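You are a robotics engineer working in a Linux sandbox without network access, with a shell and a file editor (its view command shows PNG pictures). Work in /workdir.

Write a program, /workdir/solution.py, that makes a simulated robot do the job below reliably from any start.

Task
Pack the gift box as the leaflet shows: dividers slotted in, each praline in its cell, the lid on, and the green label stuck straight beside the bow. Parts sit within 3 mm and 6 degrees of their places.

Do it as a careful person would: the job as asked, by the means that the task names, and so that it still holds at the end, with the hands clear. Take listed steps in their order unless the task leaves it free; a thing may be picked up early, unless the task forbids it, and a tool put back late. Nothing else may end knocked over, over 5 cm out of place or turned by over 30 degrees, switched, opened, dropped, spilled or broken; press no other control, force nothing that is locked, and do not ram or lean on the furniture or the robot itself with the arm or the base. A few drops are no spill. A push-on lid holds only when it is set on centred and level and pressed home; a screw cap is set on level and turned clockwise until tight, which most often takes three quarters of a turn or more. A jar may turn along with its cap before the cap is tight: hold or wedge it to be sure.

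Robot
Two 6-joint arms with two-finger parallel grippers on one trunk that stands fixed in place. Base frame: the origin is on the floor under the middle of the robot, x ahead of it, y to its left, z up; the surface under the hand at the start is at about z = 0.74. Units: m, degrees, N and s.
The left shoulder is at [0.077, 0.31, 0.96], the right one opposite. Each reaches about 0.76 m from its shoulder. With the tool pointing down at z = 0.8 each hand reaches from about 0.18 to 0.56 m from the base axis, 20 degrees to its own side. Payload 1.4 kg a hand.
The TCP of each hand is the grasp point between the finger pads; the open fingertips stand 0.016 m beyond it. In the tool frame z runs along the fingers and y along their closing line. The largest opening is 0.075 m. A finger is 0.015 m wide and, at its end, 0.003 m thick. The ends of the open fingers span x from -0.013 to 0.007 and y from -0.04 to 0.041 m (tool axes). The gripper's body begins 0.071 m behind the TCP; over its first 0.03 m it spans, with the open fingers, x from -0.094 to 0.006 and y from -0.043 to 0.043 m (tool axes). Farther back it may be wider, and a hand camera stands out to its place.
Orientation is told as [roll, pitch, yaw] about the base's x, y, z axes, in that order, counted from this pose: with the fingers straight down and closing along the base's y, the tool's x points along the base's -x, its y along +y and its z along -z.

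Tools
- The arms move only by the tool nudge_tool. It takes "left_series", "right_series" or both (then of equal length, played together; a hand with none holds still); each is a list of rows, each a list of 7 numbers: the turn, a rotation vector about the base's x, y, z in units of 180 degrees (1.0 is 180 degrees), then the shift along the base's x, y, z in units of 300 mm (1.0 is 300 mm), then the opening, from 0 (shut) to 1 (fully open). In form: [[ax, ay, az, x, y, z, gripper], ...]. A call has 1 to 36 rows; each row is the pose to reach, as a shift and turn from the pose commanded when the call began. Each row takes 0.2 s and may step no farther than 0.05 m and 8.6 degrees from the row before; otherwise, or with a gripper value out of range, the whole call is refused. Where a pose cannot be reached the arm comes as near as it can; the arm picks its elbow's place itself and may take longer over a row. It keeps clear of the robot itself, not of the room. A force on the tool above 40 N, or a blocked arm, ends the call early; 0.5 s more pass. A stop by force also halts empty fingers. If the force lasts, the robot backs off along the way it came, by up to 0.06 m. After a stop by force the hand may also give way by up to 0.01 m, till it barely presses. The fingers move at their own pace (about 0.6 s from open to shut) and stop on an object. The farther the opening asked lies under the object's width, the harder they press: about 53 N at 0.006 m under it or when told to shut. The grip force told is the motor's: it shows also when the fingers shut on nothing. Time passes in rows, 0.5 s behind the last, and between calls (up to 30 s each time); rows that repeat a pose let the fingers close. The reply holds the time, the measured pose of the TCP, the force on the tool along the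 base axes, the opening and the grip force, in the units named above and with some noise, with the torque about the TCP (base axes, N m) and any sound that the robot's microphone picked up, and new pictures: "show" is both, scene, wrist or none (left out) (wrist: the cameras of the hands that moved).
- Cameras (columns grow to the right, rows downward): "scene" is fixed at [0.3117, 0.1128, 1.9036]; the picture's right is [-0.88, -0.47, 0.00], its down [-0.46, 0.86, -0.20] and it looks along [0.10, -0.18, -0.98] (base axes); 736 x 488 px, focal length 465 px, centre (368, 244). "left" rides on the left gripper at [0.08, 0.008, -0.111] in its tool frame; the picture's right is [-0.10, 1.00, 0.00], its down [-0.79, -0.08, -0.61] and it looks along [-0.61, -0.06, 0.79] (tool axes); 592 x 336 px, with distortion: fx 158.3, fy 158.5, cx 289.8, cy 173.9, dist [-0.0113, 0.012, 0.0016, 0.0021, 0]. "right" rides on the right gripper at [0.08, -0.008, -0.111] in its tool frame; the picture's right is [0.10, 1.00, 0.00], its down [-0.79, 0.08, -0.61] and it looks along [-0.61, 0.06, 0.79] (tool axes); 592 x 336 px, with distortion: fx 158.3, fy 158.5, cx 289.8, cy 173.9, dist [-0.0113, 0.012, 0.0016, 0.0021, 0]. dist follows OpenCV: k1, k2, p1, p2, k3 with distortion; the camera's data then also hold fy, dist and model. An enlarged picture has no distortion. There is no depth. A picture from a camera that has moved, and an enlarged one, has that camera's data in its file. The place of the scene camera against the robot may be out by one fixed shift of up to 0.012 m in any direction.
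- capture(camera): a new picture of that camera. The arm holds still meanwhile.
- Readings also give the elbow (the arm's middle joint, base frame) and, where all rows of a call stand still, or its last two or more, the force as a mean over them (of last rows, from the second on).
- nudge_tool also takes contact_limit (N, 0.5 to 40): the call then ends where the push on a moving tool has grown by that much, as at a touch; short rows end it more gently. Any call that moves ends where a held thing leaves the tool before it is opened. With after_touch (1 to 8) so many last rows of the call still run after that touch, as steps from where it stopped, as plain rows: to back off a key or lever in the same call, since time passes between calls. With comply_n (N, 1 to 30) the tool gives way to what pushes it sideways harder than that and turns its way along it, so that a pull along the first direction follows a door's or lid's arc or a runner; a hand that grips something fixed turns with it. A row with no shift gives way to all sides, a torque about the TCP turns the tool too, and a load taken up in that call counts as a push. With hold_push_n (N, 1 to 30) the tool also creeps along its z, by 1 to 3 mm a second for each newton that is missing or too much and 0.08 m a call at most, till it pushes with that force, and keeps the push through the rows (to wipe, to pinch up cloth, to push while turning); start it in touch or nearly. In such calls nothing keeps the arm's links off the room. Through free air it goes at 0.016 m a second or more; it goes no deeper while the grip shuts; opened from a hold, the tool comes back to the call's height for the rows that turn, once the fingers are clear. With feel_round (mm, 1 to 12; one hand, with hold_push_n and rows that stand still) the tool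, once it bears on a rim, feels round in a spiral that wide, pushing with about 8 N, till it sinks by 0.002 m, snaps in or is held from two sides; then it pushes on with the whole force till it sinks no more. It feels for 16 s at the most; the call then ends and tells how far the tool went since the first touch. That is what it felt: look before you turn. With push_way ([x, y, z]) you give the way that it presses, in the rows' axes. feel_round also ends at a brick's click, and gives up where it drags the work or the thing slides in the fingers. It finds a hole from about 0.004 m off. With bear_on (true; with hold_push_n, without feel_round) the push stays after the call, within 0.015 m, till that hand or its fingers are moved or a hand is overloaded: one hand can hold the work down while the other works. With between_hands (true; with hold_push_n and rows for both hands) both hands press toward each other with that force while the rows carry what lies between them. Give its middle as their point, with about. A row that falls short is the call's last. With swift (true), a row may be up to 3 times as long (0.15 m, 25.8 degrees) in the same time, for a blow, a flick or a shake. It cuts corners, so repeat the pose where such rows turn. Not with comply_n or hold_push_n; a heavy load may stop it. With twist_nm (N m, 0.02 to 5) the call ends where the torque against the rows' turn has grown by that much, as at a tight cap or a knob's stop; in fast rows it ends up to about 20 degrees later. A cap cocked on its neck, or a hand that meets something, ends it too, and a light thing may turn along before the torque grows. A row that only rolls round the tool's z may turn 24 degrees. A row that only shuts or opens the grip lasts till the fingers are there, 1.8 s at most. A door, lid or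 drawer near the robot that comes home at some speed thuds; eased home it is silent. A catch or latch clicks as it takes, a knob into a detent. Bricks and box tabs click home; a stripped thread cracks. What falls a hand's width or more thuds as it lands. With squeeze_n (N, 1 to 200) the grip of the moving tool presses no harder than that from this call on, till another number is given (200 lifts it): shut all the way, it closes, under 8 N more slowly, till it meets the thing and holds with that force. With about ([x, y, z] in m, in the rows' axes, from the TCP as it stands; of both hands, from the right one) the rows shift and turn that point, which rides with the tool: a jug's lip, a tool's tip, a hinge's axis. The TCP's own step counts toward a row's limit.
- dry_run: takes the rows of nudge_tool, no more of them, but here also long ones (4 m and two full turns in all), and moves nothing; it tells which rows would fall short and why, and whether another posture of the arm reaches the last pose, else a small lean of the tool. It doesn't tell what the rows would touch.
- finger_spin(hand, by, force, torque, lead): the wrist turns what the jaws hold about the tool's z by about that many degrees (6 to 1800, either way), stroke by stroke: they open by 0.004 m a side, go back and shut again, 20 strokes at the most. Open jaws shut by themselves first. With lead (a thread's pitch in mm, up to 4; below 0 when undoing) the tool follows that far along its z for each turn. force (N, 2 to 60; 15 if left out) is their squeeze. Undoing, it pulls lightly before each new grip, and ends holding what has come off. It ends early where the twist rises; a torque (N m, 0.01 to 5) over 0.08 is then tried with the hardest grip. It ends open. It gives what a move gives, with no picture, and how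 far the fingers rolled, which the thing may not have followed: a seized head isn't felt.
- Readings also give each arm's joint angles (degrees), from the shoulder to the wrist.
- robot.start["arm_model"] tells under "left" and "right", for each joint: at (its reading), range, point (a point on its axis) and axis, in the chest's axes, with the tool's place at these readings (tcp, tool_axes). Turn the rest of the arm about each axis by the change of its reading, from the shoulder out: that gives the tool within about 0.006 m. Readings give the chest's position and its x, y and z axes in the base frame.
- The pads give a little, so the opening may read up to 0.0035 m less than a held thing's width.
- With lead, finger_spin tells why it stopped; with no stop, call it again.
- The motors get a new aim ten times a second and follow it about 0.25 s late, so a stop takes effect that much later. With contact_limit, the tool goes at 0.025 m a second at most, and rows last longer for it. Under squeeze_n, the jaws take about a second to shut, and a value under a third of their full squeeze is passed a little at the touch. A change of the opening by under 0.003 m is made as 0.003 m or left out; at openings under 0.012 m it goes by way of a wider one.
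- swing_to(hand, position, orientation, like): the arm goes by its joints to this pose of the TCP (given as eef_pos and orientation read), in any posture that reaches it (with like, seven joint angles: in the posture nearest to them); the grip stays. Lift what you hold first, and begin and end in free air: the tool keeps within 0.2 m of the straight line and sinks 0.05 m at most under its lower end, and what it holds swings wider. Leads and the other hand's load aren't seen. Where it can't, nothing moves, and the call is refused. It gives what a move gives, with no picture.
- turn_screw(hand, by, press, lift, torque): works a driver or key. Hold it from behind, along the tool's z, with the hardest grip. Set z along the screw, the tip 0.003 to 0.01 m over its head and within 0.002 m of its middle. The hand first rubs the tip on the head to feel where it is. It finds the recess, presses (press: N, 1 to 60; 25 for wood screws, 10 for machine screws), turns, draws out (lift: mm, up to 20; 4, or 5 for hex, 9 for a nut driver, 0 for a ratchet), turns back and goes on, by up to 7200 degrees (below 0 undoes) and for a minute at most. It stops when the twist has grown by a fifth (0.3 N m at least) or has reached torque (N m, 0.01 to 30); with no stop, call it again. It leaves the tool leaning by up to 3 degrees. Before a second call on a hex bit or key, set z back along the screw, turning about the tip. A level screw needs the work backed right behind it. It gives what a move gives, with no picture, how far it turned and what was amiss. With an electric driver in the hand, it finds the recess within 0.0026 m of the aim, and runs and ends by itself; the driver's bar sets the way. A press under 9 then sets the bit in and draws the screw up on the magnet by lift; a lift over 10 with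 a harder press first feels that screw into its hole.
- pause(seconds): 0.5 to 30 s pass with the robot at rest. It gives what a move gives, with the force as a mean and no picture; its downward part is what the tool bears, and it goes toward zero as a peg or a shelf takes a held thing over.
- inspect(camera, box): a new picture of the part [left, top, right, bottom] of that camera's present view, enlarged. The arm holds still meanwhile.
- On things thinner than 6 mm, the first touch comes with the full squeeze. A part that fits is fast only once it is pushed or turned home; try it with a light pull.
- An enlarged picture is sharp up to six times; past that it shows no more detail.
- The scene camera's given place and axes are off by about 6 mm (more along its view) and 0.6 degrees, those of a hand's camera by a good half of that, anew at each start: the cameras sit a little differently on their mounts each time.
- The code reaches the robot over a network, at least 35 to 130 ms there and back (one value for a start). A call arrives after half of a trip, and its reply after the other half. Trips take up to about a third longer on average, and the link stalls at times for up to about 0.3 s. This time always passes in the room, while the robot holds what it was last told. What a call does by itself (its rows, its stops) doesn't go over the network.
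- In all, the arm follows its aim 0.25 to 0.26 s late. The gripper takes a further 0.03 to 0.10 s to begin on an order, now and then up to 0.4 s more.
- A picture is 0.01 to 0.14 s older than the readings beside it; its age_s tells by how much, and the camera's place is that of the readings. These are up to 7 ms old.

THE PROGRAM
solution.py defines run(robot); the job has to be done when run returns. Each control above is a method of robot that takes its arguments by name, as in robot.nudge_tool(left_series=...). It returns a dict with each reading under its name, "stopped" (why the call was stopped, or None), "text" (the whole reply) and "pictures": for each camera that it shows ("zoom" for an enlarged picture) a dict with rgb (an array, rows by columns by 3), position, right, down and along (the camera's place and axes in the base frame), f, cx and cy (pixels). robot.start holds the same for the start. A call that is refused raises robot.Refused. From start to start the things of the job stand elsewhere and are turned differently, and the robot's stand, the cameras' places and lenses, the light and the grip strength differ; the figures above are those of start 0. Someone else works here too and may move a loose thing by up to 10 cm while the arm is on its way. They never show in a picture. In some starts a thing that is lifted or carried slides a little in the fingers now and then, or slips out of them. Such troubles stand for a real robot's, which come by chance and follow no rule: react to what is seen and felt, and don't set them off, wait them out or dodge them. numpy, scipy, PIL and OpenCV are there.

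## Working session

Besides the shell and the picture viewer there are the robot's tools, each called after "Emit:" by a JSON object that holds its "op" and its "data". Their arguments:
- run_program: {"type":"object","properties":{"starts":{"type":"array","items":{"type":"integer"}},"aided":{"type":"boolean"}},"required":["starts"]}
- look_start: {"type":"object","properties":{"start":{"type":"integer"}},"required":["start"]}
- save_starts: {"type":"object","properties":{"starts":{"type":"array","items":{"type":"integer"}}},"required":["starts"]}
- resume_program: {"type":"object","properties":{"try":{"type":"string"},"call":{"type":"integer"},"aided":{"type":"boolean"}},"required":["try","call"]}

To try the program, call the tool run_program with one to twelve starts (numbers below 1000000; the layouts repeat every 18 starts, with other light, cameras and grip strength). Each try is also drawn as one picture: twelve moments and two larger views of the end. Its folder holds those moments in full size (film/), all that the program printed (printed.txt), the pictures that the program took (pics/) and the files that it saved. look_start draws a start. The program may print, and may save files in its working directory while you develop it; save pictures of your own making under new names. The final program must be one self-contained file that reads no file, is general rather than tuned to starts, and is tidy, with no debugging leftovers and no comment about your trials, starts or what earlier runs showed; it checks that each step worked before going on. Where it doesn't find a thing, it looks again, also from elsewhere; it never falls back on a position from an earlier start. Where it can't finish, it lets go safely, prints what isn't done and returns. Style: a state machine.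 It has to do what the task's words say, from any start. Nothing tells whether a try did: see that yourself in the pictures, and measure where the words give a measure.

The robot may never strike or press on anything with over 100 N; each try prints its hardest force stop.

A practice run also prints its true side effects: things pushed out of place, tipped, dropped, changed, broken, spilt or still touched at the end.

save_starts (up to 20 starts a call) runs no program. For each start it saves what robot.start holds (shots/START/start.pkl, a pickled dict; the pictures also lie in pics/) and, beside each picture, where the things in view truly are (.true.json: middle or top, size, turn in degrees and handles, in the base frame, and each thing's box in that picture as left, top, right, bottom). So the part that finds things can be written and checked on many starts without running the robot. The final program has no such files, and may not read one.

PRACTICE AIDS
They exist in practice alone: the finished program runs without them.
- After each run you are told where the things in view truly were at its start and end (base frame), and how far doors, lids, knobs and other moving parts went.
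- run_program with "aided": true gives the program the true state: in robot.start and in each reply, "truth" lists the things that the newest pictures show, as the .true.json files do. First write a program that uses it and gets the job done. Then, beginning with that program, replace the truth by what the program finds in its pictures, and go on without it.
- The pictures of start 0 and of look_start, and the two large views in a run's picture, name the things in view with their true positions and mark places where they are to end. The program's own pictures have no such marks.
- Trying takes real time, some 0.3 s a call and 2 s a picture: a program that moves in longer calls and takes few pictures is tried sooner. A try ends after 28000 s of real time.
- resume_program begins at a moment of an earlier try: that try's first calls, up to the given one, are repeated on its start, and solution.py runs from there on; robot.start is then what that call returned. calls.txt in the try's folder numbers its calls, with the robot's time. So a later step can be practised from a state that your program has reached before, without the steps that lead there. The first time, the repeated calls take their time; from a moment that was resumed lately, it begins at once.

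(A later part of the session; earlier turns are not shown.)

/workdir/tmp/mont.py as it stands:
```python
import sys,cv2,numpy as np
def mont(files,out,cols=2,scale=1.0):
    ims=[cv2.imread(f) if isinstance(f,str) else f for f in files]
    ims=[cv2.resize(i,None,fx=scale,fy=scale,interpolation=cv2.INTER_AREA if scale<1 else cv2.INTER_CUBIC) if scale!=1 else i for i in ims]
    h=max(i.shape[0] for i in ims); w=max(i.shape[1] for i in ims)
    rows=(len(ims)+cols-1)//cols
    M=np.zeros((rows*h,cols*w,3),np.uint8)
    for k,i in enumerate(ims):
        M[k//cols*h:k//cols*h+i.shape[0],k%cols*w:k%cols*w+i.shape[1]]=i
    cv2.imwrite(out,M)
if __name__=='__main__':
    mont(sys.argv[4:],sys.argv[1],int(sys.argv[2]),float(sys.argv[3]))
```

```bash
cd /workdir; grep -v "settle\|STATE choose\|measure box\|pinch" runs/029_start13/log.txt | cut -c1-170 | awk '!/STATE (stage|place|check_pra|show|insert)/'
```

```text
[0] STATE start 0.0 0
[2] STATE calibrate_right 2.5 2
[7] mount 1.00 [-1.0, 2.4, 1.1, -0.2, 0.0, 0.2]
[9] recognise box 1.14 0.64 [432.8, 6.0, 743.4, 2.3, 0.9, -27.5]
[11] recognise box 1.16 0.74 [430.9, 2.8, 740.8, 1.8, 1.7, -27.2]
[13] recognise box 1.12 0.63 [432.6, 3.9, 740.1, 2.0, 1.5, -26.9]
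[15] recognise box 1.14 0.68 [429.4, 2.8, 740.3, 1.7, 1.9, -27.1]
[17] recognise box 1.08 0.65 [431.0, 4.4, 739.3, 1.6, 2.0, -26.6]
[19] recognise box 1.06 0.71 [431.3, 2.8, 740.7, 2.0, 1.7, -27.2]
[19] calibrated right [-0.01  0.48  0.61 -0.79  2.15 -1.34] [436.4, -1.7, 740.0, 0.0, 0.0, -26.5] 0.8
[19] STATE survey_near 58.9 66
[21] recognise rack 0.73 0.99 [555.9, -325.6, 734.9, -0.7, 1.1, -3.6]
[27] recognise lid 0.92 0.97 [648.1, -32.3, 737.3, -1.0, 0.0, -85.2]
[27] STATE take_box 88.2 107
[32] STATE set_box 105.7 115
[38] STATE calibrate_left 114.9 123
[44] mount 0.99 [2.5, -4.1, -1.7, 0.2, 0.1, -0.2]
[46] recognise box 0.82 0.59 [339.7, -130.0, 738.5, 1.5, 1.5, 148.4]
[48] recognise box 1.00 0.82 [341.4, -131.2, 738.1, 1.0, -0.6, 148.2]
[50] recognise box 0.87 0.61 [337.5, -129.6, 741.5, 2.2, -0.5, 148.2]
[52] recognise box 0.94 0.59 [340.1, -131.3, 736.9, 1.1, -0.5, 148.2]
[54] recognise box 0.93 0.82 [339.6, -129.2, 740.9, 1.7, 0.1, 148.0]
[54] calibrated left [ 0.16  0.27  0.44 -1.59  1.32  1.72] [342.3, -130.8, 740.0, 0.0, 0.0, 150.1] 1.7
[54] STATE take_divider 163.2 169
[54] divider inf
[54] STATE pull_rack 163.2 169
[54] pull [-30.0, -20.0, 0.0, 0.0, 0.0, 0.0]
[57] measure rack 0.98 [555.7, -325.5, 736.6, -0.6, 0.8, -3.7]
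[64] measure rack 0.40 [525.7, -338.8, 737.2, -0.2, 0.7, -3.3]
[64] recognise rack 0.57 0.99 [539.4, -339.0, 737.1, -0.6, 0.8, -3.3]
[64] STATE take_divider 188.2 188
[64] divider inf
[64] STATE pull_rack 188.2 188
[64] pull [-15.0, 0.0, 0.0, 0.0, 0.0, 0.0]
[66] measure rack 1.00 [539.6, -337.8, 737.5, -0.5, 0.8, -3.2]
[72] measure rack 0.39 [524.8, -337.1, 737.0, -0.6, 0.8, -3.2]
[72] recognise rack 0.54 1.00 [539.1, -337.9, 736.8, -0.6, 0.9, -3.2]
[72] SETBACK the rack is not where it was
[72] STATE recover 202.5 200
[74] STATE look_again 208.4 203
[76] recognise rack 0.72 0.99 [540.4, -338.9, 736.2, -0.7, 1.1, -3.3]
[76] STATE take_divider 211.1 213
[76] divider inf
[76] STATE pull_rack 211.1 213
[76] pull [-15.0, 0.0, 0.0, 0.0, 0.0, 0.0]
[78] measure rack 0.99 [539.0, -337.2, 736.9, -0.5, 0.9, -3.1]
[84] measure rack 0.39 [524.0, -337.9, 736.9, -0.7, 0.7, -3.3]
[84] recognise rack 0.54 0.99 [539.0, -339.0, 736.6, -0.5, 0.8, -3.3]
[84] SETBACK the rack is not where it was
[84] STATE recover 232.2 229
[86] STATE look_again 238.6 231
[88] recognise rack 0.71 1.00 [540.2, -339.8, 736.3, -0.7, 1.1, -3.4]
[88] STATE take_divider 241.2 243
[88] divider inf
[88] STATE pull_rack 241.2 243
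[88] pull [-15.0, 0.0, 0.0, 0.0, 0.0, 0.0]
[90] measure rack 0.99 [539.2, -337.5, 736.9, -0.5, 0.8, -3.2]
[97] measure rack 0.39 [524.2, -338.0, 737.1, -0.7, 0.7, -3.3]
[97] recognise rack 0.53 0.99 [538.8, -339.1, 736.8, -0.5, 0.8, -3.3]
[97] SETBACK the rack is not where it was
[97] STATE recover 263.4 259
[99] STATE look_again 269.5 261
[101] recognise rack 0.72 1.00 [539.9, -339.2, 736.3, -0.8, 1.1, -3.4]
[101] STATE take_divider 272.1 272
[101] divider inf
[101] STATE pull_rack 272.1 272
[101] pull [-15.0, 0.0, 0.0, 0.0, 0.0, 0.0]
[103] measure rack 0.99 [538.4, -337.7, 736.6, -0.6, 0.9, -3.2]
[109] measure rack 0.39 [523.6, -337.4, 737.0, -0.6, 0.8, -3.2]
[109] recognise rack 0.54 0.99 [538.6, -338.5, 736.8, -0.5, 0.9, -3.2]
[109] SETBACK the rack is not where it was
[109] STATE recover 292.7 288
[111] STATE look_again 298.9 291
[113] recognise rack 0.70 1.00 [538.9, -340.4, 735.5, -0.7, 1.2, -3.5]
[113] STATE take_divider 301.6 302
[113] divider inf
[113] STATE pull_rack 301.6 302
[113] pull [-15.0, 0.0, 0.0, 0.0, 0.0, 0.0]
[115] measure rack 0.97 [539.5, -338.8, 737.6, -0.5, 0.7, -3.3]
[125] measure rack 0.39 [524.6, -338.8, 737.0, -0.6, 0.7, -3.2]
[125] recognise rack 0.56 1.00 [537.4, -339.5, 736.8, -0.6, 0.9, -3.2]
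[125] STATE take_divider 327.8 320
[125] divider inf
[125] STATE pull_rack 327.8 320
[125] pull [-15.0, -20.0, 0.0, 0.0, 0.0, 0.0]
[127] measure rack 0.98 [537.3, -339.2, 736.9, -0.6, 0.8, -3.2]
[133] measure rack 1.00 [528.7, -350.6, 736.7, -0.6, 0.9, -2.9]
[133] recognise rack 0.56 1.00 [528.7, -350.5, 736.7, -0.6, 0.9, -2.9]
[133] STATE take_divider 342.2 335
[133] divider 0.98
[135] measure rack 0.78 [528.3, -350.9, 738.2, -0.2, 1.4, -3.2]
[141] SETBACK the fingers missed the divider
[141] STATE recover 360.2 348
[144] STATE take_divider 365.7 352
[144] divider inf
[144] STATE pull_rack 365.7 352
[144] pull [-15.0, -20.0, 0.0, 0.0, 0.0, 0.0]
[146] measure rack 1.00 [531.2, -349.8, 736.8, -0.5, 0.9, -2.4]
[154] measure rack 0.35 [517.3, -364.3, 743.1, -0.5, 0.9, -2.0]
[154] recognise rack 0.57 1.00 [524.9, -359.5, 737.1, -0.5, 0.9, -2.1]
[154] STATE take_divider 384.9 368
[154] divider 0.6
[156] measure rack 0.90 [527.2, -360.6, 739.6, -0.1, 0.4, -2.5]
[166] shown 0.81 0.94 [-4.2, 0.1, -3.0, 0.3, -0.9, 0.1] [-0.8, 0.9, -0.4, -0.0, -0.6, 0.0]
[178] height [-0.9, -2.0, 3.1, -0.5, 0.3, 0.0] [0.5, 0.4, -0.5]
[179] height [-0.7, -2.1, -0.1, -0.3, 0.2, -0.1] [0.2, -0.3, 3.4]
[181] STATE take_divider 458.0 422
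[181] divider 0.64
[183] measure rack 0.97 [527.3, -357.8, 736.6, -0.7, 0.8, -2.3]
[191] shown 0.79 0.74 [1.9, 0.3, -2.9, -0.0, 0.8, 0.6] [0.4, -1.3, 1.1, 0.0, -1.4, -0.0]
[200] height [2.6, -2.5, 17.0, -0.0, -0.9, -0.3] [-3.7, -3.6, 14.5]
[200] SETBACK a divider stands 17 mm high
[200] STATE recover 514.0 475
[205] shown 0.77 0.75 [0.6, 0.2, 0.6, 0.0, -2.7, 0.6] [1.2, -0.4, 0.4, 0.0, -1.5, -0.0]
[218] height [4.1, -3.5, 17.2, 0.0, -1.3, -0.4] [-4.7, -3.9, 13.5]
[218] SETBACK a divider stands 17 mm high
[218] STATE recover 559.1 525
[223] shown 0.80 0.79 [0.7, 0.2, 0.6, 0.0, -3.0, 0.5] [0.6, -0.4, 0.8, 0.0, -1.4, -0.0]
[237] height [3.9, -3.3, 17.2, 0.1, -1.2, -0.4] [-4.2, -2.8, 13.0]
[237] SETBACK a divider stands 17 mm high
[237] STATE recover 606.0 572
[242] shown 0.81 0.78 [0.7, 0.3, 0.6, 0.0, -3.2, 0.7] [1.6, -0.1, 0.6, 0.0, -1.5, -0.0]
[256] height [14.5, -4.9, 15.5, -0.7, -3.1, 0.7] [-1.0, -1.4, 6.6]
[256] SETBACK a divider stands 16 mm high
[256] STATE recover 653.7 623
[261] shown 0.78 0.74 [-1.5, 0.4, -2.7, 0.0, 8.6, 1.0] [1.4, -1.0, 0.6, 0.0, -1.4, -0.0]
[264] recognise box 0.97 0.67 [351.3, -109.2, 740.1, -0.2, 0.5, 140.1]
[277] height [-0.8, 0.7, 3.9, -0.0, -0.1, -0.1] [-0.5, -0.8, 0.0]
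[278] height [-0.4, 0.4, 1.7, -0.0, -0.1, -0.1] [-2.2, -0.1, 5.5]
[280] STATE take_divider 711.7 684
[280] divider 0.66
[282] measure rack 0.99 [655.7, -308.8, 736.6, -0.7, 0.5, -2.9]
[282] recognise rack 0.66 0.99 [655.7, -308.8, 736.6, -0.7, 0.5, -2.9]
[284] measure rack 0.97 [655.5, -309.9, 736.7, -0.7, 0.6, -3.0]
[294] shown 0.80 0.78 [2.8, 0.3, -3.2, -0.0, -1.6, 0.6] [1.4, -0.1, 0.9, 0.0, -1.5, -0.0]
[302] height [3.6, -3.5, 16.9, -0.5, -1.0, -0.3] [-3.0, -2.6, 10.8]
[302] SETBACK a divider stands 17 mm high
[302] STATE recover 769.0 746
[307] shown 0.79 0.78 [0.3, 0.3, 0.3, -0.0, -1.7, 0.7] [1.7, -0.7, 0.4, 0.0, -1.3, -0.0]
[319] height [0.3, 0.2, 4.7, -0.0, -0.1, -0.1] [-0.9, 0.0, -0.1]
[320] height [0.8, 0.1, 1.8, -0.0, -0.2, 0.0] [-1.1, -1.6, 6.3]
[322] STATE take_divider 817.8 807
[322] divider 0.61
[324] measure rack 0.97 [654.8, -308.0, 735.1, -0.7, 0.7, -2.6]
[332] shown 0.80 0.74 [1.1, 0.3, -4.9, -0.1, -0.9, 0.9] [2.9, -0.6, 0.2, 0.0, -1.4, -0.0]
[341] height [0.7, 0.5, 3.6, -0.0, 0.0, 0.0] [0.8, -0.2, -0.5]
[342] height [1.2, 0.8, 2.8, -0.0, -0.2, 0.1] [-1.2, -1.7, 7.1]
[344] STATE take_divider 875.1 876
[344] divider 0.65
[346] measure rack 0.99 [656.0, -307.0, 736.8, -0.9, 0.5, -3.1]
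[353] shown 0.81 0.82 [1.5, 0.2, -4.3, -0.0, -0.8, 0.6] [0.4, -1.0, 1.0, 0.0, -1.3, -0.0]
[361] height [-0.4, 0.3, 3.3, 0.2, 0.1, 0.1] [0.3, 0.0, -0.4]
[362] height [-0.0, 0.1, 1.8, 0.2, 0.1, -0.1] [-2.4, 0.4, 5.2]
[364] STATE take_divider 929.6 949
[364] divider 0.64
[366] measure rack 0.99 [655.1, -307.2, 734.7, -0.6, 0.7, -2.7]
[374] shown 0.81 0.77 [2.1, 0.2, -3.9, -0.0, -1.6, 0.6] [2.4, -0.7, 0.3, 0.0, -1.4, -0.0]
[385] height [-0.2, 0.7, 3.0, 0.1, 0.1, 0.1] [-0.4, 0.7, -0.9]
[386] height [0.4, 0.9, 1.6, 0.1, 0.0, 0.2] [-0.7, -1.6, 8.1]
[388] STATE survey_far 989.0 1028
[391] recognise label 0.81 0.95 [507.9, 528.1, 814.0, 1.3, 0.5, 0.4]
[399] [('p', [540.8, 256.9]), ('p', [547.2, 191.7]), ('r', [544.2, 302.0]), ('g', [599.0, 256.2]), ('g', [699.2, 120.9]), ('s', [491.0, 308.0]), ('w', [662.0, 295.4]), ('
[399] STATE take_praline 1024.4 1073
[401] praline dark dome 1 0.99 [419.3, 246.3, 734.4, 0.2, 0.4, 0.0]
[401] take left fetch_grip 2.60 [-3.1, 0.5, 24.0, 12.3, 164.6, -1.6]
[406] stage [310.0, 60.0, 740.0, 0.0, 0.0, -34.8]
[410] STATE take_praline 1050.4 1095
[413] praline dark dome 1 1.00 [313.4, 60.0, 738.7, -0.4, -0.3, -35.0]
[413] take right packing_grip 0.01 [-0.0, -3.1, 29.0, -119.3, 119.3, 15.7]
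[421] in hand 0.86 [0.1, -0.6, -0.0, -1.5, 0.0, 0.0]
[428] release [0.3, 0.1, 5.1, -0.2, 0.0, 0.0]
[432] check dark dome 0.76 [-0.2, 1.9, -0.1, -0.1, 0.0, -0.0]
[432] STATE take_praline 1090.9 1133
[435] praline square milk 1 0.99 [350.7, 480.6, 735.4, 1.1, -0.5, 130.6]
[437] praline square milk 1 1.00 [350.4, 481.1, 734.6, 1.5, -0.5, 130.8]
[437] take left fetch_grip 2.41 [0.0, 3.1, 24.0, 119.3, 119.3, -15.7]
[441] stage [310.0, 60.0, 740.0, 0.0, 0.0, 46.8]
[445] STATE take_praline 1127.0 1164
[449] praline square milk 1 0.99 [312.2, 62.7, 738.2, -0.4, 0.4, -135.6]
[449] take right packing_grip 0.53 [-0.0, 3.1, 29.0, 119.3, 119.3, -15.7]
[457] in hand 0.59 [0.5, -0.5, -0.2, -0.6, -0.0, -1.2]
[460] release [-0.3, 0.3, 2.7, 0.4, -0.1, -0.1]
[464] check square milk 0.65 [-1.1, 3.4, -0.1, -0.0, 0.0, -0.5]
[464] STATE take_praline 1167.1 1196
[467] praline red dome 1 0.92 [543.6, 368.7, 739.1, 0.2, -0.0, 0.0]
[467] take left fetch_grip 0.07 [-3.1, -0.4, 24.0, -11.2, 164.6, 1.5]
[470] stage [310.0, 60.0, 740.0, 0.0, 0.0, -51.0]
[474] STATE take_praline 1194.3 1216
[477] praline red dome 1 0.73 [317.3, 61.3, 738.0, 0.6, -0.4, -51.2]
[477] take right packing_grip 0.00 [0.8, -3.0, 29.0, -134.8, 103.5, 17.8]
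[484] in hand 0.68 [-0.9, -2.0, -0.1, 1.3, -0.1, -0.0]
[491] release [0.1, 0.3, 2.6, 0.6, 0.2, -0.3]
[495] check red dome 0.70 [-0.7, -0.1, 0.0, -0.0, 0.1, 0.0]
[495] STATE take_praline 1233.5 1245
[498] praline pink fluted 1 0.55 [542.2, 198.7, 741.6, -1.0, -0.3, 0.0]
[498] take left fetch_grip 0.00 [-3.0, 0.6, 24.0, 17.1, 164.2, -2.2]
[501] stage [310.0, 60.0, 740.0, 0.0, 0.0, -31.3]
[505] STATE take_praline 1262.2 1266
[508] praline pink fluted 1 0.60 [317.9, 59.9, 739.7, -0.3, -0.8, -31.6]
[508] take right packing_grip 0.03 [-0.0, -3.1, 29.0, -119.3, 119.3, 15.7]
[515] in hand 0.66 [-1.5, -0.9, -0.2, -0.2, -0.0, -0.0]
[522] release [0.6, 0.5, 4.5, -0.2, -0.0, -0.1]
[526] check pink fluted 0.84 [-0.4, 1.4, -0.0, -0.0, -0.0, -0.0]
[526] STATE take_praline 1301.4 1294
[529] praline green pistachio 1 0.81 [599.7, 255.8, 741.5, 0.4, 0.8, 28.8]
[531] praline green pistachio 1 0.89 [600.2, 253.3, 741.5, -0.6, -1.0, 28.3]
[531] take left fetch_grip 0.20 [-3.6, 2.1, 24.1, 41.5, 155.1, -7.3]
[536] stage [310.0, 60.0, 740.0, 0.0, 0.0, -13.3]
[540] STATE take_praline 1336.5 1320
[543] praline green pistachio 1 0.96 [314.1, 62.9, 741.9, 2.3, 0.3, -12.4]
[543] take right packing_grip 0.16 [-0.0, -3.1, 29.0, -119.3, 119.3, 15.7]
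[550] in hand 0.72 [0.3, -2.2, -0.5, -2.9, 0.0, -0.7]
[552] release [-0.7, 0.1, 2.7, 0.1, 0.2, 0.1]
[556] check green pistachio 0.97 [-0.3, -0.2, 0.0, 0.1, -0.0, -0.9]
[556] STATE take_praline 1368.6 1342
[559] praline white nut 1 0.82 [667.2, 296.2, 736.6, 0.7, 1.7, -0.0]
[559] take left fetch_grip 1.49 [-6.9, 0.1, 23.5, 0.6, 145.0, -0.2]
[564] stage [340.0, 30.0, 740.0, 0.0, 0.0, -42.8]
[568] STATE take_praline 1411.9 1383
[571] praline white nut 1 0.96 [342.2, 30.2, 739.2, -1.1, 0.4, -42.8]
[571] take right packing_grip 0.01 [-0.0, -3.1, 29.0, -119.3, 119.3, 15.7]
[578] in hand 0.87 [-0.2, -0.9, 0.3, 0.8, 0.0, -0.0]
[579] release [0.1, 0.1, 4.4, 0.2, 0.1, -0.3]
[583] check white nut 0.85 [-0.8, 1.1, -0.1, -0.0, -0.1, 0.0]
[583] STATE take_praline 1443.0 1406
[586] praline dark dome 1 0.99 [391.2, 152.8, 735.1, -0.1, -0.1, -0.0]
[586] take left fetch_grip 1.95 [-2.8, 1.2, 24.0, 34.0, 161.7, -4.5]
[591] stage [310.0, 60.0, 740.0, 0.0, 0.0, -19.5]
[595] STATE take_praline 1471.7 1427
[598] praline dark dome 1 1.00 [315.9, 61.8, 738.7, -0.4, 0.6, -19.5]
[598] take right packing_grip 0.01 [-0.8, -3.0, 29.0, -102.0, 132.9, 13.4]
[605] in hand 0.93 [-0.4, -0.7, -0.3, -0.2, -0.0, -0.0]
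[610] release [0.1, 0.1, 2.9, -0.3, -0.0, 0.0]
[614] check dark dome 1.00 [-0.9, 2.0, -0.1, -0.1, -0.0, -0.0]
[614] STATE take_praline 1507.8 1455
[617] praline square milk 1 0.99 [486.6, 312.8, 738.9, 0.3, -0.2, 89.8]
[617] take left fetch_grip 0.12 [0.0, 3.1, 24.0, 119.3, 119.3, -15.7]
[622] stage [310.0, 60.0, 740.0, 0.0, 0.0, 46.8]
[626] STATE take_praline 1543.8 1488
[630] praline square milk 1 1.00 [310.2, 64.8, 738.5, 0.1, 0.4, 46.4]
[630] take right packing_grip 0.54 [-0.0, -3.1, 29.0, -119.3, 119.3, 15.7]
[638] in hand 0.35 [-0.6, -0.8, 0.2, -1.0, -0.0, 0.0]
[642] release [-0.6, 0.1, 4.3, -0.2, 0.1, 0.2]
[646] check square milk 0.71 [1.0, 0.4, -0.1, -0.0, -0.0, 0.2]
[646] STATE take_praline 1586.1 1518
[649] praline pink fluted 1 0.64 [542.5, 254.3, 740.5, -1.0, 0.9, -0.0]
[651] praline pink fluted 1 0.53 [541.9, 253.5, 741.2, -1.3, 0.3, -0.0]
[651] take left fetch_grip 0.00 [-3.1, 0.3, 24.0, 8.1, 164.8, -1.1]
[656] stage [310.0, 60.0, 740.0, 0.0, 0.0, -37.6]
[660] STATE take_praline 1631.8 1564
[663] praline pink fluted 1 0.63 [316.1, 61.0, 739.2, 0.2, -1.3, -37.8]
[663] take right packing_grip 0.01 [-0.0, -3.1, 29.0, -119.3, 119.3, 15.7]
[671] in hand 0.58 [-0.3, -0.3, 0.0, 0.4, 0.0, 0.0]
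[678] release [0.1, 0.7, 4.9, 0.2, -0.1, 0.0]
[682] check pink fluted 0.83 [-0.5, 1.5, -0.0, -0.0, -0.0, -0.0]
[682] STATE take_praline 1672.3 1594
[685] praline red dome 1 0.97 [546.6, 301.7, 739.0, 0.8, 0.5, -0.0]
[685] take left fetch_grip 0.09 [-3.1, -0.0, 24.0, -0.0, 165.0, 0.0]
[687] stage [310.0, 60.0, 740.0, 0.0, 0.0, -43.1]
[691] STATE take_praline 1696.1 1611
[694] praline red dome 1 0.99 [313.8, 63.1, 738.1, -0.7, 0.3, -43.3]
[694] take right packing_grip 0.05 [0.8, -3.0, 29.0, -134.8, 103.5, 17.8]
[702] in hand 0.18 [-0.3, -0.5, -0.1, 0.1, -0.0, 0.0]
[705] release [0.5, 0.2, 4.3, 0.3, -0.0, -0.1]
[709] check red dome 0.85 [-2.2, 4.9, -0.1, -0.1, 0.0, -0.0]
[709] STATE take_praline 1731.3 1641
[712] praline white nut 1 0.75 [682.4, 391.0, 737.2, 0.8, 2.0, -0.0]
[712] take left fetch_grip 0.69 [-7.9, -1.1, 25.9, -9.8, 137.7, 3.7]
[717] stage [340.0, 30.0, 740.0, 0.0, 0.0, -51.3]
[721] STATE take_praline 1763.8 1666
[724] praline white nut 1 0.89 [343.5, 31.5, 740.0, -0.9, 0.4, -51.4]
[724] take right packing_grip 0.03 [0.8, -3.0, 29.0, -134.8, 103.5, 17.8]
[731] in hand 0.89 [0.3, 0.5, -0.1, 1.6, -0.0, 0.0]
[734] release [0.2, 0.4, 3.6, -0.3, -0.0, -0.1]
[738] check white nut 0.92 [-0.2, 0.1, -0.1, -0.0, -0.0, -0.0]
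[738] STATE take_praline 1798.0 1691
[741] praline green pistachio 1 0.89 [707.7, 136.9, 738.1, 0.3, -0.1, 30.3]
[743] praline green pistachio 1 0.86 [706.5, 133.6, 737.5, -0.1, 0.1, 89.2]
[743] take left fetch_grip 1.09 [0.0, 9.3, 24.7, 96.9, 96.9, -46.2]
[746] stage [340.0, 30.0, 740.0, 0.0, 0.0, 46.4]
[750] STATE take_praline 1835.3 1717
[753] praline green pistachio 1 0.97 [347.1, 28.8, 741.2, 1.7, -0.9, 47.1]
[753] take right packing_grip 0.19 [-2.7, -1.6, 29.0, -42.8, 159.8, 5.6]
[759] in hand 0.49 [0.1, -0.3, -0.2, -1.7, 0.0, -0.5]
[762] release [-0.2, -0.3, 4.3, 0.1, 0.2, 0.1]
[766] check green pistachio 0.91 [-0.7, -0.0, 0.0, 0.0, -0.1, 0.4]
[766] STATE take_lid 1869.6 1745
[768] recognise lid 0.92 0.94 [614.4, -85.0, 738.4, -0.0, -0.5, -77.1]
[768] lid grip [-0.0, -6.0, 33.9, -110.4, 110.4, 29.6]
[770] measure lid 0.90 [612.9, -85.0, 738.1, -0.4, -0.3, -77.2]
[777] STATE set_lid 1896.4 1772
[779] recognise box 0.70 0.25 [354.4, -118.5, 739.4, 2.8, -0.2, 140.8]
[780] lid in hand 0.85 [-0.1, 0.1, -0.2, -0.1, 0.0, -0.1]
[785] lid rel [-2.7, -0.6, -1.4, 0.7, -0.2, 0.0] [-1.9, -1.0, 7.4]
[788] STATE check_lid 1924.7 1811
[789] measure closed box 0.73 [359.3, -108.1, 739.9, -0.4, 0.0, 141.0]
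[789] ribbon 1.00 [-1.1, 0.7, 0.4, 0.2, -0.0, 0.1]
[789] STATE take_label 1924.7 1812
[792] recognise label 0.88 0.99 [504.1, 529.2, 815.7, 0.6, 0.0, -0.0]
[794] measure label 0.95 [504.6, 529.5, 814.0, 0.6, 0.1, 0.0]
[796] label 0.65 [-3.5, -4.4, 0.1, 1.3, -0.1, -0.0] [-33.7, -0.0, 3.3, -78.0, 78.0, -63.2]
[800] STATE aim_label 1964.8 1851
[803] measure closed box 0.71 [360.5, -108.6, 740.8, -0.4, -0.1, 141.0]
[803] ribbon 0.99 [-0.9, 0.2, 0.0, 0.0, -0.0, 0.0]
[804] label in hand 0.90 [1.5, 7.4, -0.6, -0.2, 1.8, -0.1]
[804] off [2.2, 3.2, 25.9, -0.1, 27.1, -0.2]
[811] measure closed box 0.69 [360.1, -108.4, 740.8, -0.4, -0.1, 141.0]
[811] ribbon 0.99 [-0.8, 0.2, 0.0, 0.0, -0.0, 0.0]
[812] label in hand 0.90 [-1.7, 0.2, -0.7, -0.3, 0.1, 0.1]
[812] off [-2.1, 1.0, 9.6, -0.2, 25.1, 0.2]
[819] measure closed box 0.68 [360.2, -108.3, 740.6, -0.4, -0.1, 141.0]
[819] ribbon 0.99 [-0.9, 0.2, 0.0, 0.0, -0.0, 0.0]
[820] label in hand 0.90 [0.6, -0.7, 0.9, 0.1, -0.2, -0.2]
[820] off [0.7, -0.2, 2.9, 0.1, 24.6, -0.2]
[820] STATE lay_label 1995.0 1891
[823] measure closed box 0.68 [360.3, -108.6, 740.5, -0.3, -0.1, 141.0]
[823] ribbon 0.99 [-0.7, 0.2, 0.0, 0.0, -0.0, 0.0]
[823] far edge 0.99 [0.5, 0.9, -0.1, -0.0, 19.0, 0.1] [-0.91  0.1 ]
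[830] measure closed box 0.69 [360.3, -108.5, 740.4, -0.5, -0.2, 141.0]
[830] ribbon 0.99 [-0.9, 0.2, 0.0, 0.0, -0.0, 0.0]
[830] far edge 1.00 [-1.0, 0.5, 0.2, -0.0, 15.8, -0.1] [-0.24  0.23]
[837] measure closed box 0.65 [360.2, -108.7, 740.9, -0.3, 0.0, 141.0]
[837] ribbon 0.99 [-0.9, -0.1, 0.1, 0.0, 0.0, -0.0]
[837] far edge 0.99 [1.6, -2.4, -0.3, -0.0, 8.5, -0.3] [-0.46 -2.31]
[844] measure closed box 0.63 [360.7, -108.6, 740.7, -0.4, -0.1, 140.8]
[844] ribbon 0.99 [-1.4, -0.7, 0.1, 0.0, 0.0, 0.0]
[844] far edge 0.99 [1.8, -2.7, -0.4, -0.0, 12.2, -0.0] [ 1.62 -2.05]
[851] measure closed box 0.63 [361.6, -108.4, 740.7, -0.3, 0.0, 140.6]
[851] ribbon 0.97 [-1.4, -1.0, 0.1, 0.0, 0.0, 0.0]
[851] far edge 0.99 [2.0, -2.8, -0.4, 0.0, 12.4, 0.2] [ 1.76 -2.66]
[856] measure closed box 0.60 [366.1, -108.4, 740.9, -0.1, -0.0, 140.2]
[856] ribbon 0.99 [-0.9, -0.7, 0.1, 0.0, 0.0, 0.0]
[856] far edge 0.99 [2.1, -2.7, -0.5, 0.0, 10.1, 0.3] [ 3.19 -2.99]
[863] measure closed box 0.65 [368.2, -108.2, 740.8, -0.2, 0.2, 140.1]
[863] ribbon 0.57 [-1.3, -0.9, 0.1, 0.0, -0.0, -0.0]
[863] far edge 0.99 [1.9, -2.9, -0.4, 0.0, 11.9, 0.4] [ 2.16 -2.89]
[867] dab [21.3, -0.3, -4.7, 0.0, 0.5, -0.1] [-0.2, -1.4, 2.6]
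[870] STATE press_label 2069.6 2063
[873] dab [10.1, -0.4, -5.2, 0.0, -0.4, -0.1] [-2.5, -1.7, 1.1]
[877] dab [-6.9, -0.3, -4.8, 0.1, -0.5, 0.0] [-0.8, -0.2, 4.6]
[880] dab [-23.5, -0.5, -4.7, 0.1, 0.2, 0.0] [-2.0, -1.6, 1.9]
[882] STATE check_label 2095.1 2088
[884] measure closed box 0.06 [368.2, -107.1, 741.5, 0.3, 0.4, 139.9]
[884] recognise closed box 1.03 0.76 [374.6, -96.7, 740.6, -0.2, 0.3, 128.5]
[884] ribbon 1.00 [0.9, 0.5, 0.0, 0.0, 0.0, -0.0]
[884] final 0.98 [0.4, 0.9, -0.4, 0.1, 0.3, -0.3]
[886] STATE finish 2097.8 2096
```

View /workdir/runs/029_start13/film.png

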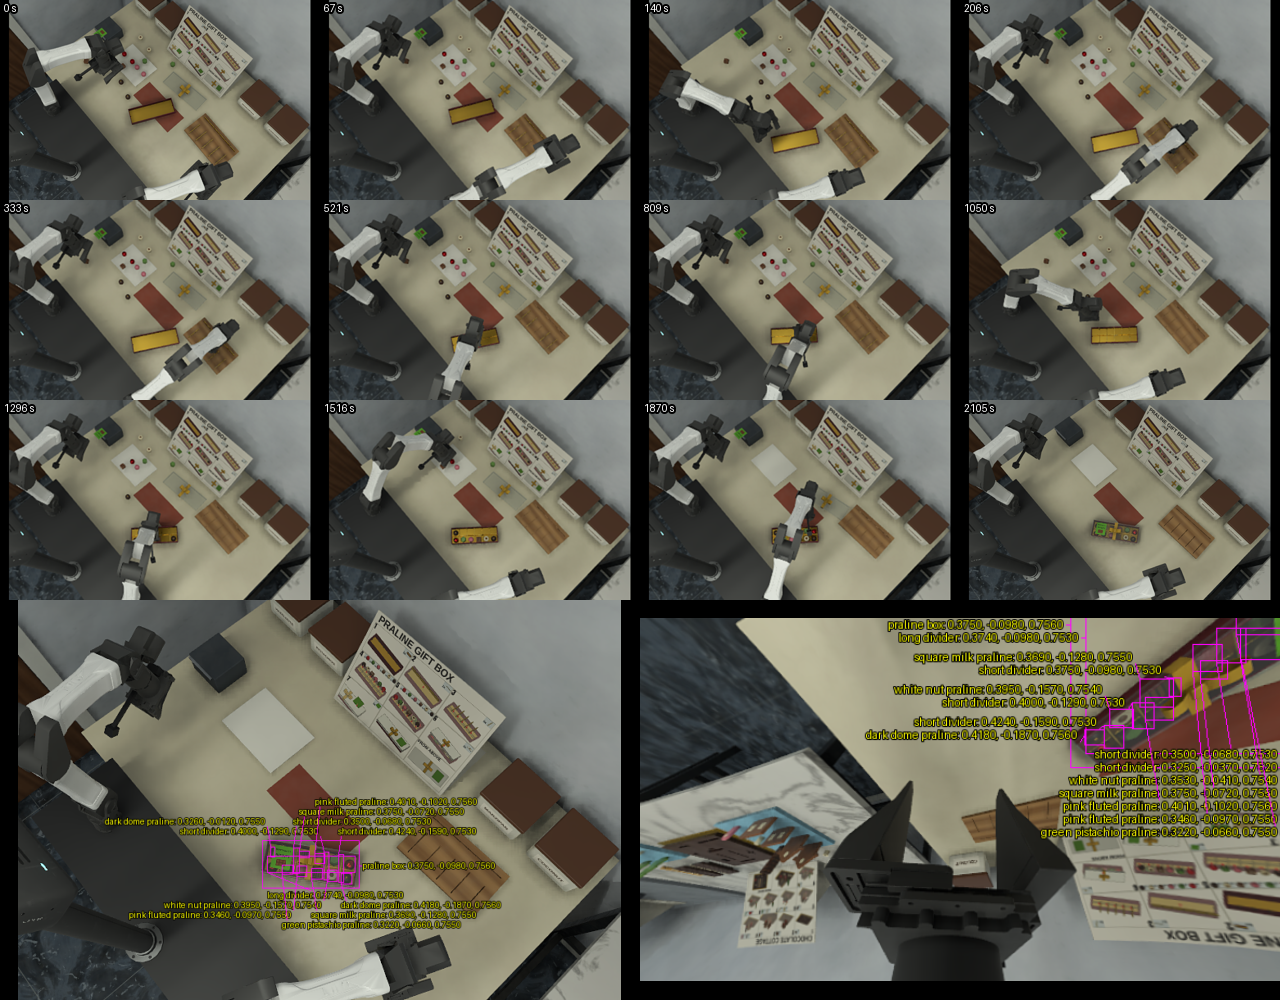

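```bash
cd /workdir; awk -F'[][]' '($2>=186 && $2<=222)|| ($2>=294&&$2<=320) || ($2>=777&&$2<=780)' runs/029_start13/log.txt | cut -c1-150; echo; awk -F'[][]' '$2>=820 && $2<=866' runs/029_start13/log.txt | grep -v "closed\|ribbon" | cut -c1-150
```

```text
[186] pinch 0.0012
[188] STATE show_divider 476.5 439
[191] shown 0.79 0.74 [1.9, 0.3, -2.9, -0.0, 0.8, 0.6] [0.4, -1.3, 1.1, 0.0, -1.4, -0.0]
[191] STATE insert_divider 487.6 448
[194] measure box 0.74 [341.6, -130.5, 740.2, 0.0, -1.0, 149.9]
[194]   settle [ 0.06  1.35 -5.29] [ 0.62 -0.76 -0.47]
[195]   settle [-1.06  0.28  0.1 ] [ 0.56 -1.02 -0.22]
[196]   settle [ 0.41 -0.51  0.38] [ 0.6  -1.14 -0.17]
[197]   settle [ 0.16  0.58 -0.57] [-0.25  0.4  -0.01]
[200] height [2.6, -2.5, 17.0, -0.0, -0.9, -0.3] [-3.7, -3.6, 14.5]
[200] SETBACK a divider stands 17 mm high
[200] STATE recover 514.0 475
[202] STATE choose 518.2 479
[202] STATE show_divider 518.2 479
[205] shown 0.77 0.75 [0.6, 0.2, 0.6, 0.0, -2.7, 0.6] [1.2, -0.4, 0.4, 0.0, -1.5, -0.0]
[205] STATE insert_divider 527.0 488
[208] measure box 0.74 [343.2, -128.4, 739.9, -0.1, -0.9, 149.9]
[208]   settle [ 2.99  2.03 -8.05] [ 0.09 -0.3   0.03]
[209]   settle [ 0.7  -0.81  1.77] [ 0.17 -0.34  0.03]
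[210]   settle [-0.2  -0.82  1.18] [ 0.09 -0.11 -0.16]
[211]   settle [0.52 0.09 1.48] [ 0.18 -0.35 -0.07]
[212]   settle [-0.84  1.54 -0.76] [-0.28  0.11  0.2 ]
[213]   settle [-0.86  0.84 -0.66] [-0.23  0.18  0.05]
[214]   settle [-0.08  0.05 -0.79] [-0.15  0.15  0.35]
[218] height [4.1, -3.5, 17.2, 0.0, -1.3, -0.4] [-4.7, -3.9, 13.5]
[218] SETBACK a divider stands 17 mm high
[218] STATE recover 559.1 525
[220] STATE choose 563.3 530
[220] STATE show_divider 563.3 530
[294] shown 0.80 0.78 [2.8, 0.3, -3.2, -0.0, -1.6, 0.6] [1.4, -0.1, 0.9, 0.0, -1.5, -0.0]
[294] STATE insert_divider 744.1 713
[297] measure box 0.65 [351.9, -109.1, 739.8, -0.1, -0.0, 140.1]
[297]   settle [ 2.08  0.11 -5.29] [ 0.68 -0.4  -0.  ]
[298]   settle [ 0.29 -0.47  1.12] [ 0.29 -0.39 -0.06]
[299]   settle [0.59 0.7  0.64] [-0.16 -0.24  0.19]
[302] height [3.6, -3.5, 16.9, -0.5, -1.0, -0.3] [-3.0, -2.6, 10.8]
[302] SETBACK a divider stands 17 mm high
[302] STATE recover 769.0 746
[304] STATE choose 773.2 751
[304] STATE show_divider 773.2 751
[307] shown 0.79 0.78 [0.3, 0.3, 0.3, -0.0, -1.7, 0.7] [1.7, -0.7, 0.4, 0.0, -1.3, -0.0]
[307] STATE insert_divider 782.0 762
[310] measure box 0.69 [355.4, -106.7, 739.6, -0.2, 0.2, 140.7]
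[310]   settle [ 7.74  3.93 -4.93] [-0.04 -0.57  0.74]
[311]   settle [0.4  1.45 0.68] [ 0.24 -0.29  0.01]
[312]   settle [0.67 0.15 0.68] [ 0.11 -0.27  0.16]
[313]   settle [0.29 1.15 0.2 ] [-0.18  0.19 -0.  ]
[314]   settle [-1.33  0.26 -0.32] [-0.19  0.65  0.11]
[315]   settle [0.19 1.06 0.19] [-0.13  0.26  0.15]
[319] height [0.3, 0.2, 4.7, -0.0, -0.1, -0.1] [-0.9, 0.0, -0.1]
[320] height [0.8, 0.1, 1.8, -0.0, -0.2, 0.0] [-1.1, -1.6, 6.3]
[777] STATE set_lid 1896.4 1772
[779] measure box 0.45 [360.8, -108.5, 739.9, 0.0, -0.3, 141.0]
[779] recognise box 0.70 0.25 [354.4, -118.5, 739.4, 2.8, -0.2, 140.8]
[780] lid in hand 0.85 [-0.1, 0.1, -0.2, -0.1, 0.0, -0.1]

[820] label in hand 0.90 [0.6, -0.7, 0.9, 0.1, -0.2, -0.2]
[820] off [0.7, -0.2, 2.9, 0.1, 24.6, -0.2]
[820] STATE lay_label 1995.0 1891
[820]   settle [ 1.02  1.17 -4.49] [ 0.36 -0.15  0.18]
[821]   settle [ 0.05  0.55 -0.3 ] [ 0.3  -0.23 -0.02]
[822]   settle [-0.15  0.25 -0.39] [ 0.23 -0.31 -0.02]
[823] far edge 0.99 [0.5, 0.9, -0.1, -0.0, 19.0, 0.1] [-0.91  0.1 ]
[823]   settle [ 0.24  1.72 -3.38] [ 0.29 -0.22  0.03]
[824]   settle [-0.89 -1.13  0.32] [ 0.43 -0.21 -0.05]
[825]   settle [-0.73  0.6  -0.48] [ 0.21 -0.16  0.03]
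[826]   settle [-0.11  0.49 -0.97] [ 0.03 -0.53  0.04]
[827]   settle [-0.23  0.09 -1.66] [-0.25 -0.56  0.03]
[828]   settle [-0.42  0.18  0.04] [-0.19 -0.49  0.13]
[830] far edge 1.00 [-1.0, 0.5, 0.2, -0.0, 15.8, -0.1] [-0.24  0.23]
[830]   settle [-0.85  0.07 -3.52] [ 0.05 -0.95 -0.13]
[831]   settle [-1.54  0.45 -0.11] [-0.11 -0.83  0.06]
[832]   settle [-2.85  1.67 -6.07] [-0.01 -1.17  0.08]
[833]   settle [-2.59  1.73 -3.96] [ 0.1  -1.52  0.2 ]
[834]   settle [ 1.08 -0.97  6.45] [-0.8  -1.03 -0.07]
[835]   settle [ 1.56 -1.66  3.63] [-0.47 -0.79 -0.16]
[837] far edge 0.99 [1.6, -2.4, -0.3, -0.0, 8.5, -0.3] [-0.46 -2.31]
[837]   settle [2.71 0.17 1.72] [-0.78 -0.2   0.1 ]
[838]   settle [ 1.6  -0.62  1.51] [-0.53  0.11 -0.11]
[839]   settle [ 2.2  -0.12  1.41] [-0.53  0.11 -0.01]
[840]   settle [ 1.8  -0.42  1.11] [-0.53  0.11 -0.  ]
[841]   settle [ 1.5  -0.42  1.01] [-0.46  0.19 -0.  ]
[842]   settle [ 1.5  -0.42  1.01] [-0.4   0.27 -0.  ]
[844] far edge 0.99 [1.8, -2.7, -0.4, -0.0, 12.2, -0.0] [ 1.62 -2.05]
[844]   settle [ 3.46 -0.25  0.36] [-0.38  0.03 -0.2 ]
[845]   settle [ 2.66 -1.27  1.46] [-0.28  0.47  0.01]
[846]   settle [ 2.34 -0.95  0.66] [-0.49  0.38 -0.11]
[847]   settle [ 2.13 -0.95  0.17] [-0.49  0.38 -0.11]
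[848]   settle [ 2.13 -0.95  0.17] [-0.36  0.53 -0.  ]
[849]   settle [ 2.23 -1.05  0.07] [-0.36  0.53 -0.  ]
[851] far edge 0.99 [2.0, -2.8, -0.4, 0.0, 12.4, 0.2] [ 1.76 -2.66]
[851]   settle [ 3.98 -0.15 -0.04] [-0.44  0.66 -0.23]
[852]   settle [ 3.15 -0.65  1.25] [-0.36  1.23 -0.04]
[853]   settle [ 1.92 -0.33 -2.74] [-0.16  1.46  0.06]
[854]   settle [-0.49 -1.04 -0.45] [0.31 0.14 0.16]
[855]   settle [ 0.1   0.08 -0.74] [-0.01 -0.24  0.04]
[856] far edge 0.99 [2.1, -2.7, -0.5, 0.0, 10.1, 0.3] [ 3.19 -2.99]
[856]   settle [ 3.69 -0.34 -0.4 ] [ 0.09 -0.13 -0.33]
[857]   settle [ 2.42 -1.33  1.88] [-0.13  0.7  -0.16]
[858]   settle [ 2.01 -1.74  1.88] [-0.35  0.75 -0.06]
[859]   settle [ 1.07 -1.09 -0.32] [-0.36  0.9  -0.28]
[860]   settle [ 1.17 -0.9  -0.22] [-0.29  0.97 -0.17]
[861]   settle [ 1.37 -0.6  -0.32] [-0.29  0.97 -0.07]
[863] far edge 0.99 [1.9, -2.9, -0.4, 0.0, 11.9, 0.4] [ 2.16 -2.89]
[864]   settle [ 1.51 -0.82 -0.33] [ 0.32 -0.15 -0.03]
[865]   settle [-0.66 -1.12 -0.67] [-0.15 -0.1  -0.26]
```

```bash
cd /workdir; grep  "SETB\|check \|in hand\|release\|height\|calibrated" runs/029_start22/log.txt | grep -v STATE| cut -c1-120; awk -F'[][]' '$2>=500' runs/029_start22/log.txt | cut -c1-150 | head -30
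```

```text
[19] calibrated right [-0.02  0.31  0.41 -0.49  0.94 -0.89] [535.7, -131.2, 740.0, 0.0, 0.0, -87.4] 1.0
[56] calibrated left [ 0.51  0.7   0.51 -1.18  2.71 -1.64] [354.8, -162.1, 740.0, 0.0, 0.0, 149.7] 2.0
[80] height [0.7, 1.2, 3.1, 0.1, -0.0, 0.1] [-1.2, 0.3, 0.3]
[81] height [1.4, 1.0, 2.0, 0.1, -0.3, 0.1] [-1.9, -1.2, 4.6]
[102] height [0.5, 0.4, 3.6, 0.1, 0.1, -0.2] [0.6, 0.2, 0.3]
[103] height [0.3, 0.3, 0.7, -0.0, -0.1, -0.1] [-0.8, -1.2, 3.4]
[128] height [-0.1, -0.5, 5.2, -0.1, -0.2, -0.2] [-0.4, -0.3, 0.3]
[129] height [-0.2, -0.7, 0.7, -0.3, 0.0, 0.0] [-1.0, -1.4, 2.1]
[153] height [1.2, -0.2, 4.0, 0.1, -0.2, -0.1] [-0.8, -0.5, 0.5]
[154] height [1.1, -0.4, 0.9, -0.0, -0.1, -0.1] [-0.4, 0.7, 3.3]
[177] height [-0.1, 0.1, 3.6, 0.3, 0.0, -0.4] [-0.5, -0.3, -0.1]
[178] height [-0.4, -0.9, 0.9, 0.1, 0.0, -0.4] [1.3, 0.0, 4.4]
[201] height [-0.3, 0.7, 2.4, 0.2, 0.1, -0.1] [-0.5, -0.8, -0.1]
[202] height [-0.3, 0.6, 1.3, 0.3, 0.1, -0.1] [0.2, 0.3, 4.9]
[235] in hand 0.67 [1.6, -1.0, 0.0, -0.6, 0.1, -0.4]
[236] release [0.2, 0.7, 4.8, 0.0, -0.3, 0.2]
[240] check square milk 0.82 [-0.1, 1.0, 0.0, 0.0, -0.0, -0.7]
[262] in hand 0.67 [-0.4, 0.3, 0.1, -0.3, -0.0, -0.0]
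[265] release [-0.2, -0.3, 3.0, -0.1, 0.2, 0.0]
[269] check dark dome 0.78 [0.3, 1.2, -0.1, -0.1, -0.0, 0.0]
[289] in hand 0.80 [1.1, -0.6, -0.1, -0.6, -0.0, 0.0]
[290] release [0.2, -0.2, 3.6, 0.0, 0.3, -0.2]
[294] check red dome 0.67 [-1.5, 2.2, -0.1, -0.0, -0.0, 0.0]
[316] in hand 0.61 [-0.2, -1.5, 0.2, -0.3, 0.0, -0.0]
[317] release [-0.2, -0.2, 4.8, -0.1, 0.0, 0.3]
[321] check pink fluted 0.79 [-0.8, 1.9, -0.0, -0.0, 0.0, -0.0]
[341] in hand 0.81 [1.0, -0.3, -0.1, 2.8, -0.0, -0.0]
[346] release [-0.2, 0.1, 4.9, 0.1, 0.1, -0.1]
[350] check white nut 0.96 [0.2, -0.3, -0.1, 0.0, -0.0, 0.0]
[369] in hand 0.84 [-0.1, -0.7, 0.2, -1.0, 0.0, -1.1]
[374] release [0.1, 0.6, 4.9, 0.2, -0.1, -0.0]
[378] check green pistachio 0.89 [-0.5, -0.4, 0.0, -0.0, -0.0, -0.2]
[398] in hand 0.33 [0.1, -0.8, 0.6, 0.2, -0.0, -0.0]
[400] release [0.2, 0.2, 3.9, -0.1, -0.0, 0.1]
[404] check dark dome 0.90 [0.3, 2.0, -0.0, -0.0, 0.0, -0.0]
[428] in hand 0.08 [-0.0, -0.6, 0.5, -2.1, -0.0, -0.6]
[431] release [-0.2, 0.3, 4.2, 0.0, -0.1, 0.0]
[435] check square milk 0.60 [1.8, -1.1, -0.0, 0.0, -0.0, 0.4]
[458] in hand 0.59 [0.3, -1.4, -0.4, -0.4, 0.0, 0.0]
[462] release [0.1, -0.2, 3.6, -0.2, 0.0, 0.0]
[466] check red dome 0.78 [0.7, 2.2, -0.1, -0.0, 0.0, -0.0]
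[486] in hand 0.52 [0.7, -1.0, -0.2, 0.5, 0.0, 0.0]
[490] release [-0.2, -0.1, 4.2, 0.2, -0.3, 0.0]
[494] check pink fluted 0.80 [0.9, 2.1, -0.0, -0.1, 0.0, 0.0]
[502] SETBACK the fingers missed the praline
[511] SETBACK the green pistachio praline is not where it was
[521] SETBACK the green pistachio praline is not where it was
[527] SETBACK the green pistachio praline is not where it was
[533] SETBACK the green pistachio praline is not where it was
[541] SETBACK the green pistachio praline is not where it was
[500]   settle [-0.16  1.36  0.6 ] [0.1  0.42 0.14]
[502] pinch 0.0
[502] SETBACK the fingers missed the praline
[502] STATE recover 1241.1 1122
[505] STATE choose 1246.6 1127
[505] STATE take_praline 1246.6 1127
[507] praline green pistachio 2 0.97 [713.0, 136.0, 734.9, 1.3, -0.3, 106.0]
[509] praline green pistachio 1 0.30 [698.4, 130.2, 736.0, 0.6, -0.6, 107.1]
[511] SETBACK the green pistachio praline is not where it was
[511] STATE recover 1259.0 1142
[513] STATE choose 1263.6 1144
[513] STATE take_praline 1263.6 1144
[515] praline green pistachio 1 0.31 [697.6, 129.7, 736.5, 0.2, -1.5, 167.8]
[517] praline green pistachio 1 0.30 [704.2, 145.0, 735.6, 0.3, 0.3, -136.1]
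[519] praline green pistachio 1 0.29 [697.2, 130.6, 735.9, 0.1, 1.0, -139.3]
[521] SETBACK the green pistachio praline is not where it was
[521] STATE recover 1283.1 1165
[523] STATE choose 1287.6 1167
[523] STATE take_praline 1287.6 1167
[525] praline green pistachio 1 0.28 [695.0, 132.2, 735.4, 0.3, 0.6, -89.5]
[527] SETBACK the green pistachio praline is not where it was
[527] STATE recover 1296.1 1176
[529] STATE choose 1300.5 1179
[529] STATE take_praline 1300.5 1179
[531] praline green pistachio 1 0.29 [696.7, 130.9, 736.3, -0.1, 1.0, -139.6]
[533] SETBACK the green pistachio praline is not where it was
[533] STATE recover 1309.4 1190
[535] STATE choose 1314.0 1193
[535] STATE take_praline 1314.0 1193
[537] praline green pistachio 1 0.31 [698.0, 131.2, 736.1, 0.1, 1.2, -139.6]
```

```bash
cd /workdir; cd runs/029_start22; ls t496* t498* t507* t509* t428* t435* t398* t404* t235* t240*; cd ../..; R=runs/029_start22; python3 tmp/mont.py tmp/a.png 3 1 $(ls $R/t49[5-9]* | tail -1) $(ls $R/t507* | tail -1) $(ls $R/t509* | tail -1) $(ls $R/t428* | tail -1) $(ls $R/t435* | tail -1) $(ls $R/t235* | tail -1) $(ls $R/t398* | tail -1) $(ls $R/t404* | tail -1) $(ls $R/t316* | tail -1); awk -F'[][]' '$2>=494 && $2<=502' runs/029_start22/log.txt
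```

```text
t235_061.jpg
t235_062.jpg
t240_063.jpg
t240_064.jpg
t240_065.jpg
t398_133.jpg
t398_134.jpg
t404_135.jpg
t404_136.jpg
t404_137.jpg
t428_160.jpg
t428_161.jpg
t435_162.jpg
t435_163.jpg
t435_164.jpg
t507_192.jpg
t507_193.jpg
t507_194.jpg
t507_195.jpg
t507_196.jpg
t509_197.jpg
t509_198.jpg
t509_199.jpg
t509_200.jpg
t509_201.jpg
[494] measure box 0.87 [351.9, -165.9, 741.2, 0.1, -0.8, 149.3]
[494] check pink fluted 0.80 [0.9, 2.1, -0.0, -0.1, 0.0, 0.0]
[494] STATE choose 1219.3 1103
[494] STATE take_praline 1219.3 1103
[497] praline green pistachio 1 0.47 [700.0, 148.0, 737.9, 1.3, 0.4, 53.4]
[497] take left fetch_grip 1.14 [0.0, 9.3, 24.7, 96.9, 96.9, -46.2]
[498]   settle [ 1.22 -0.27 -1.82] [-0.18 -0.11 -0.29]
[499]   settle [1.44 0.95 1.93] [ 0.08 -0.06  0.25]
[500]   settle [-0.16  1.36  0.6 ] [0.1  0.42 0.14]
[502] pinch 0.0
[502] SETBACK the fingers missed the praline
[502] STATE recover 1241.1 1122ls: cannot access 't496*': No such file or directory
ls: cannot access 't498*': No such file or directory
```

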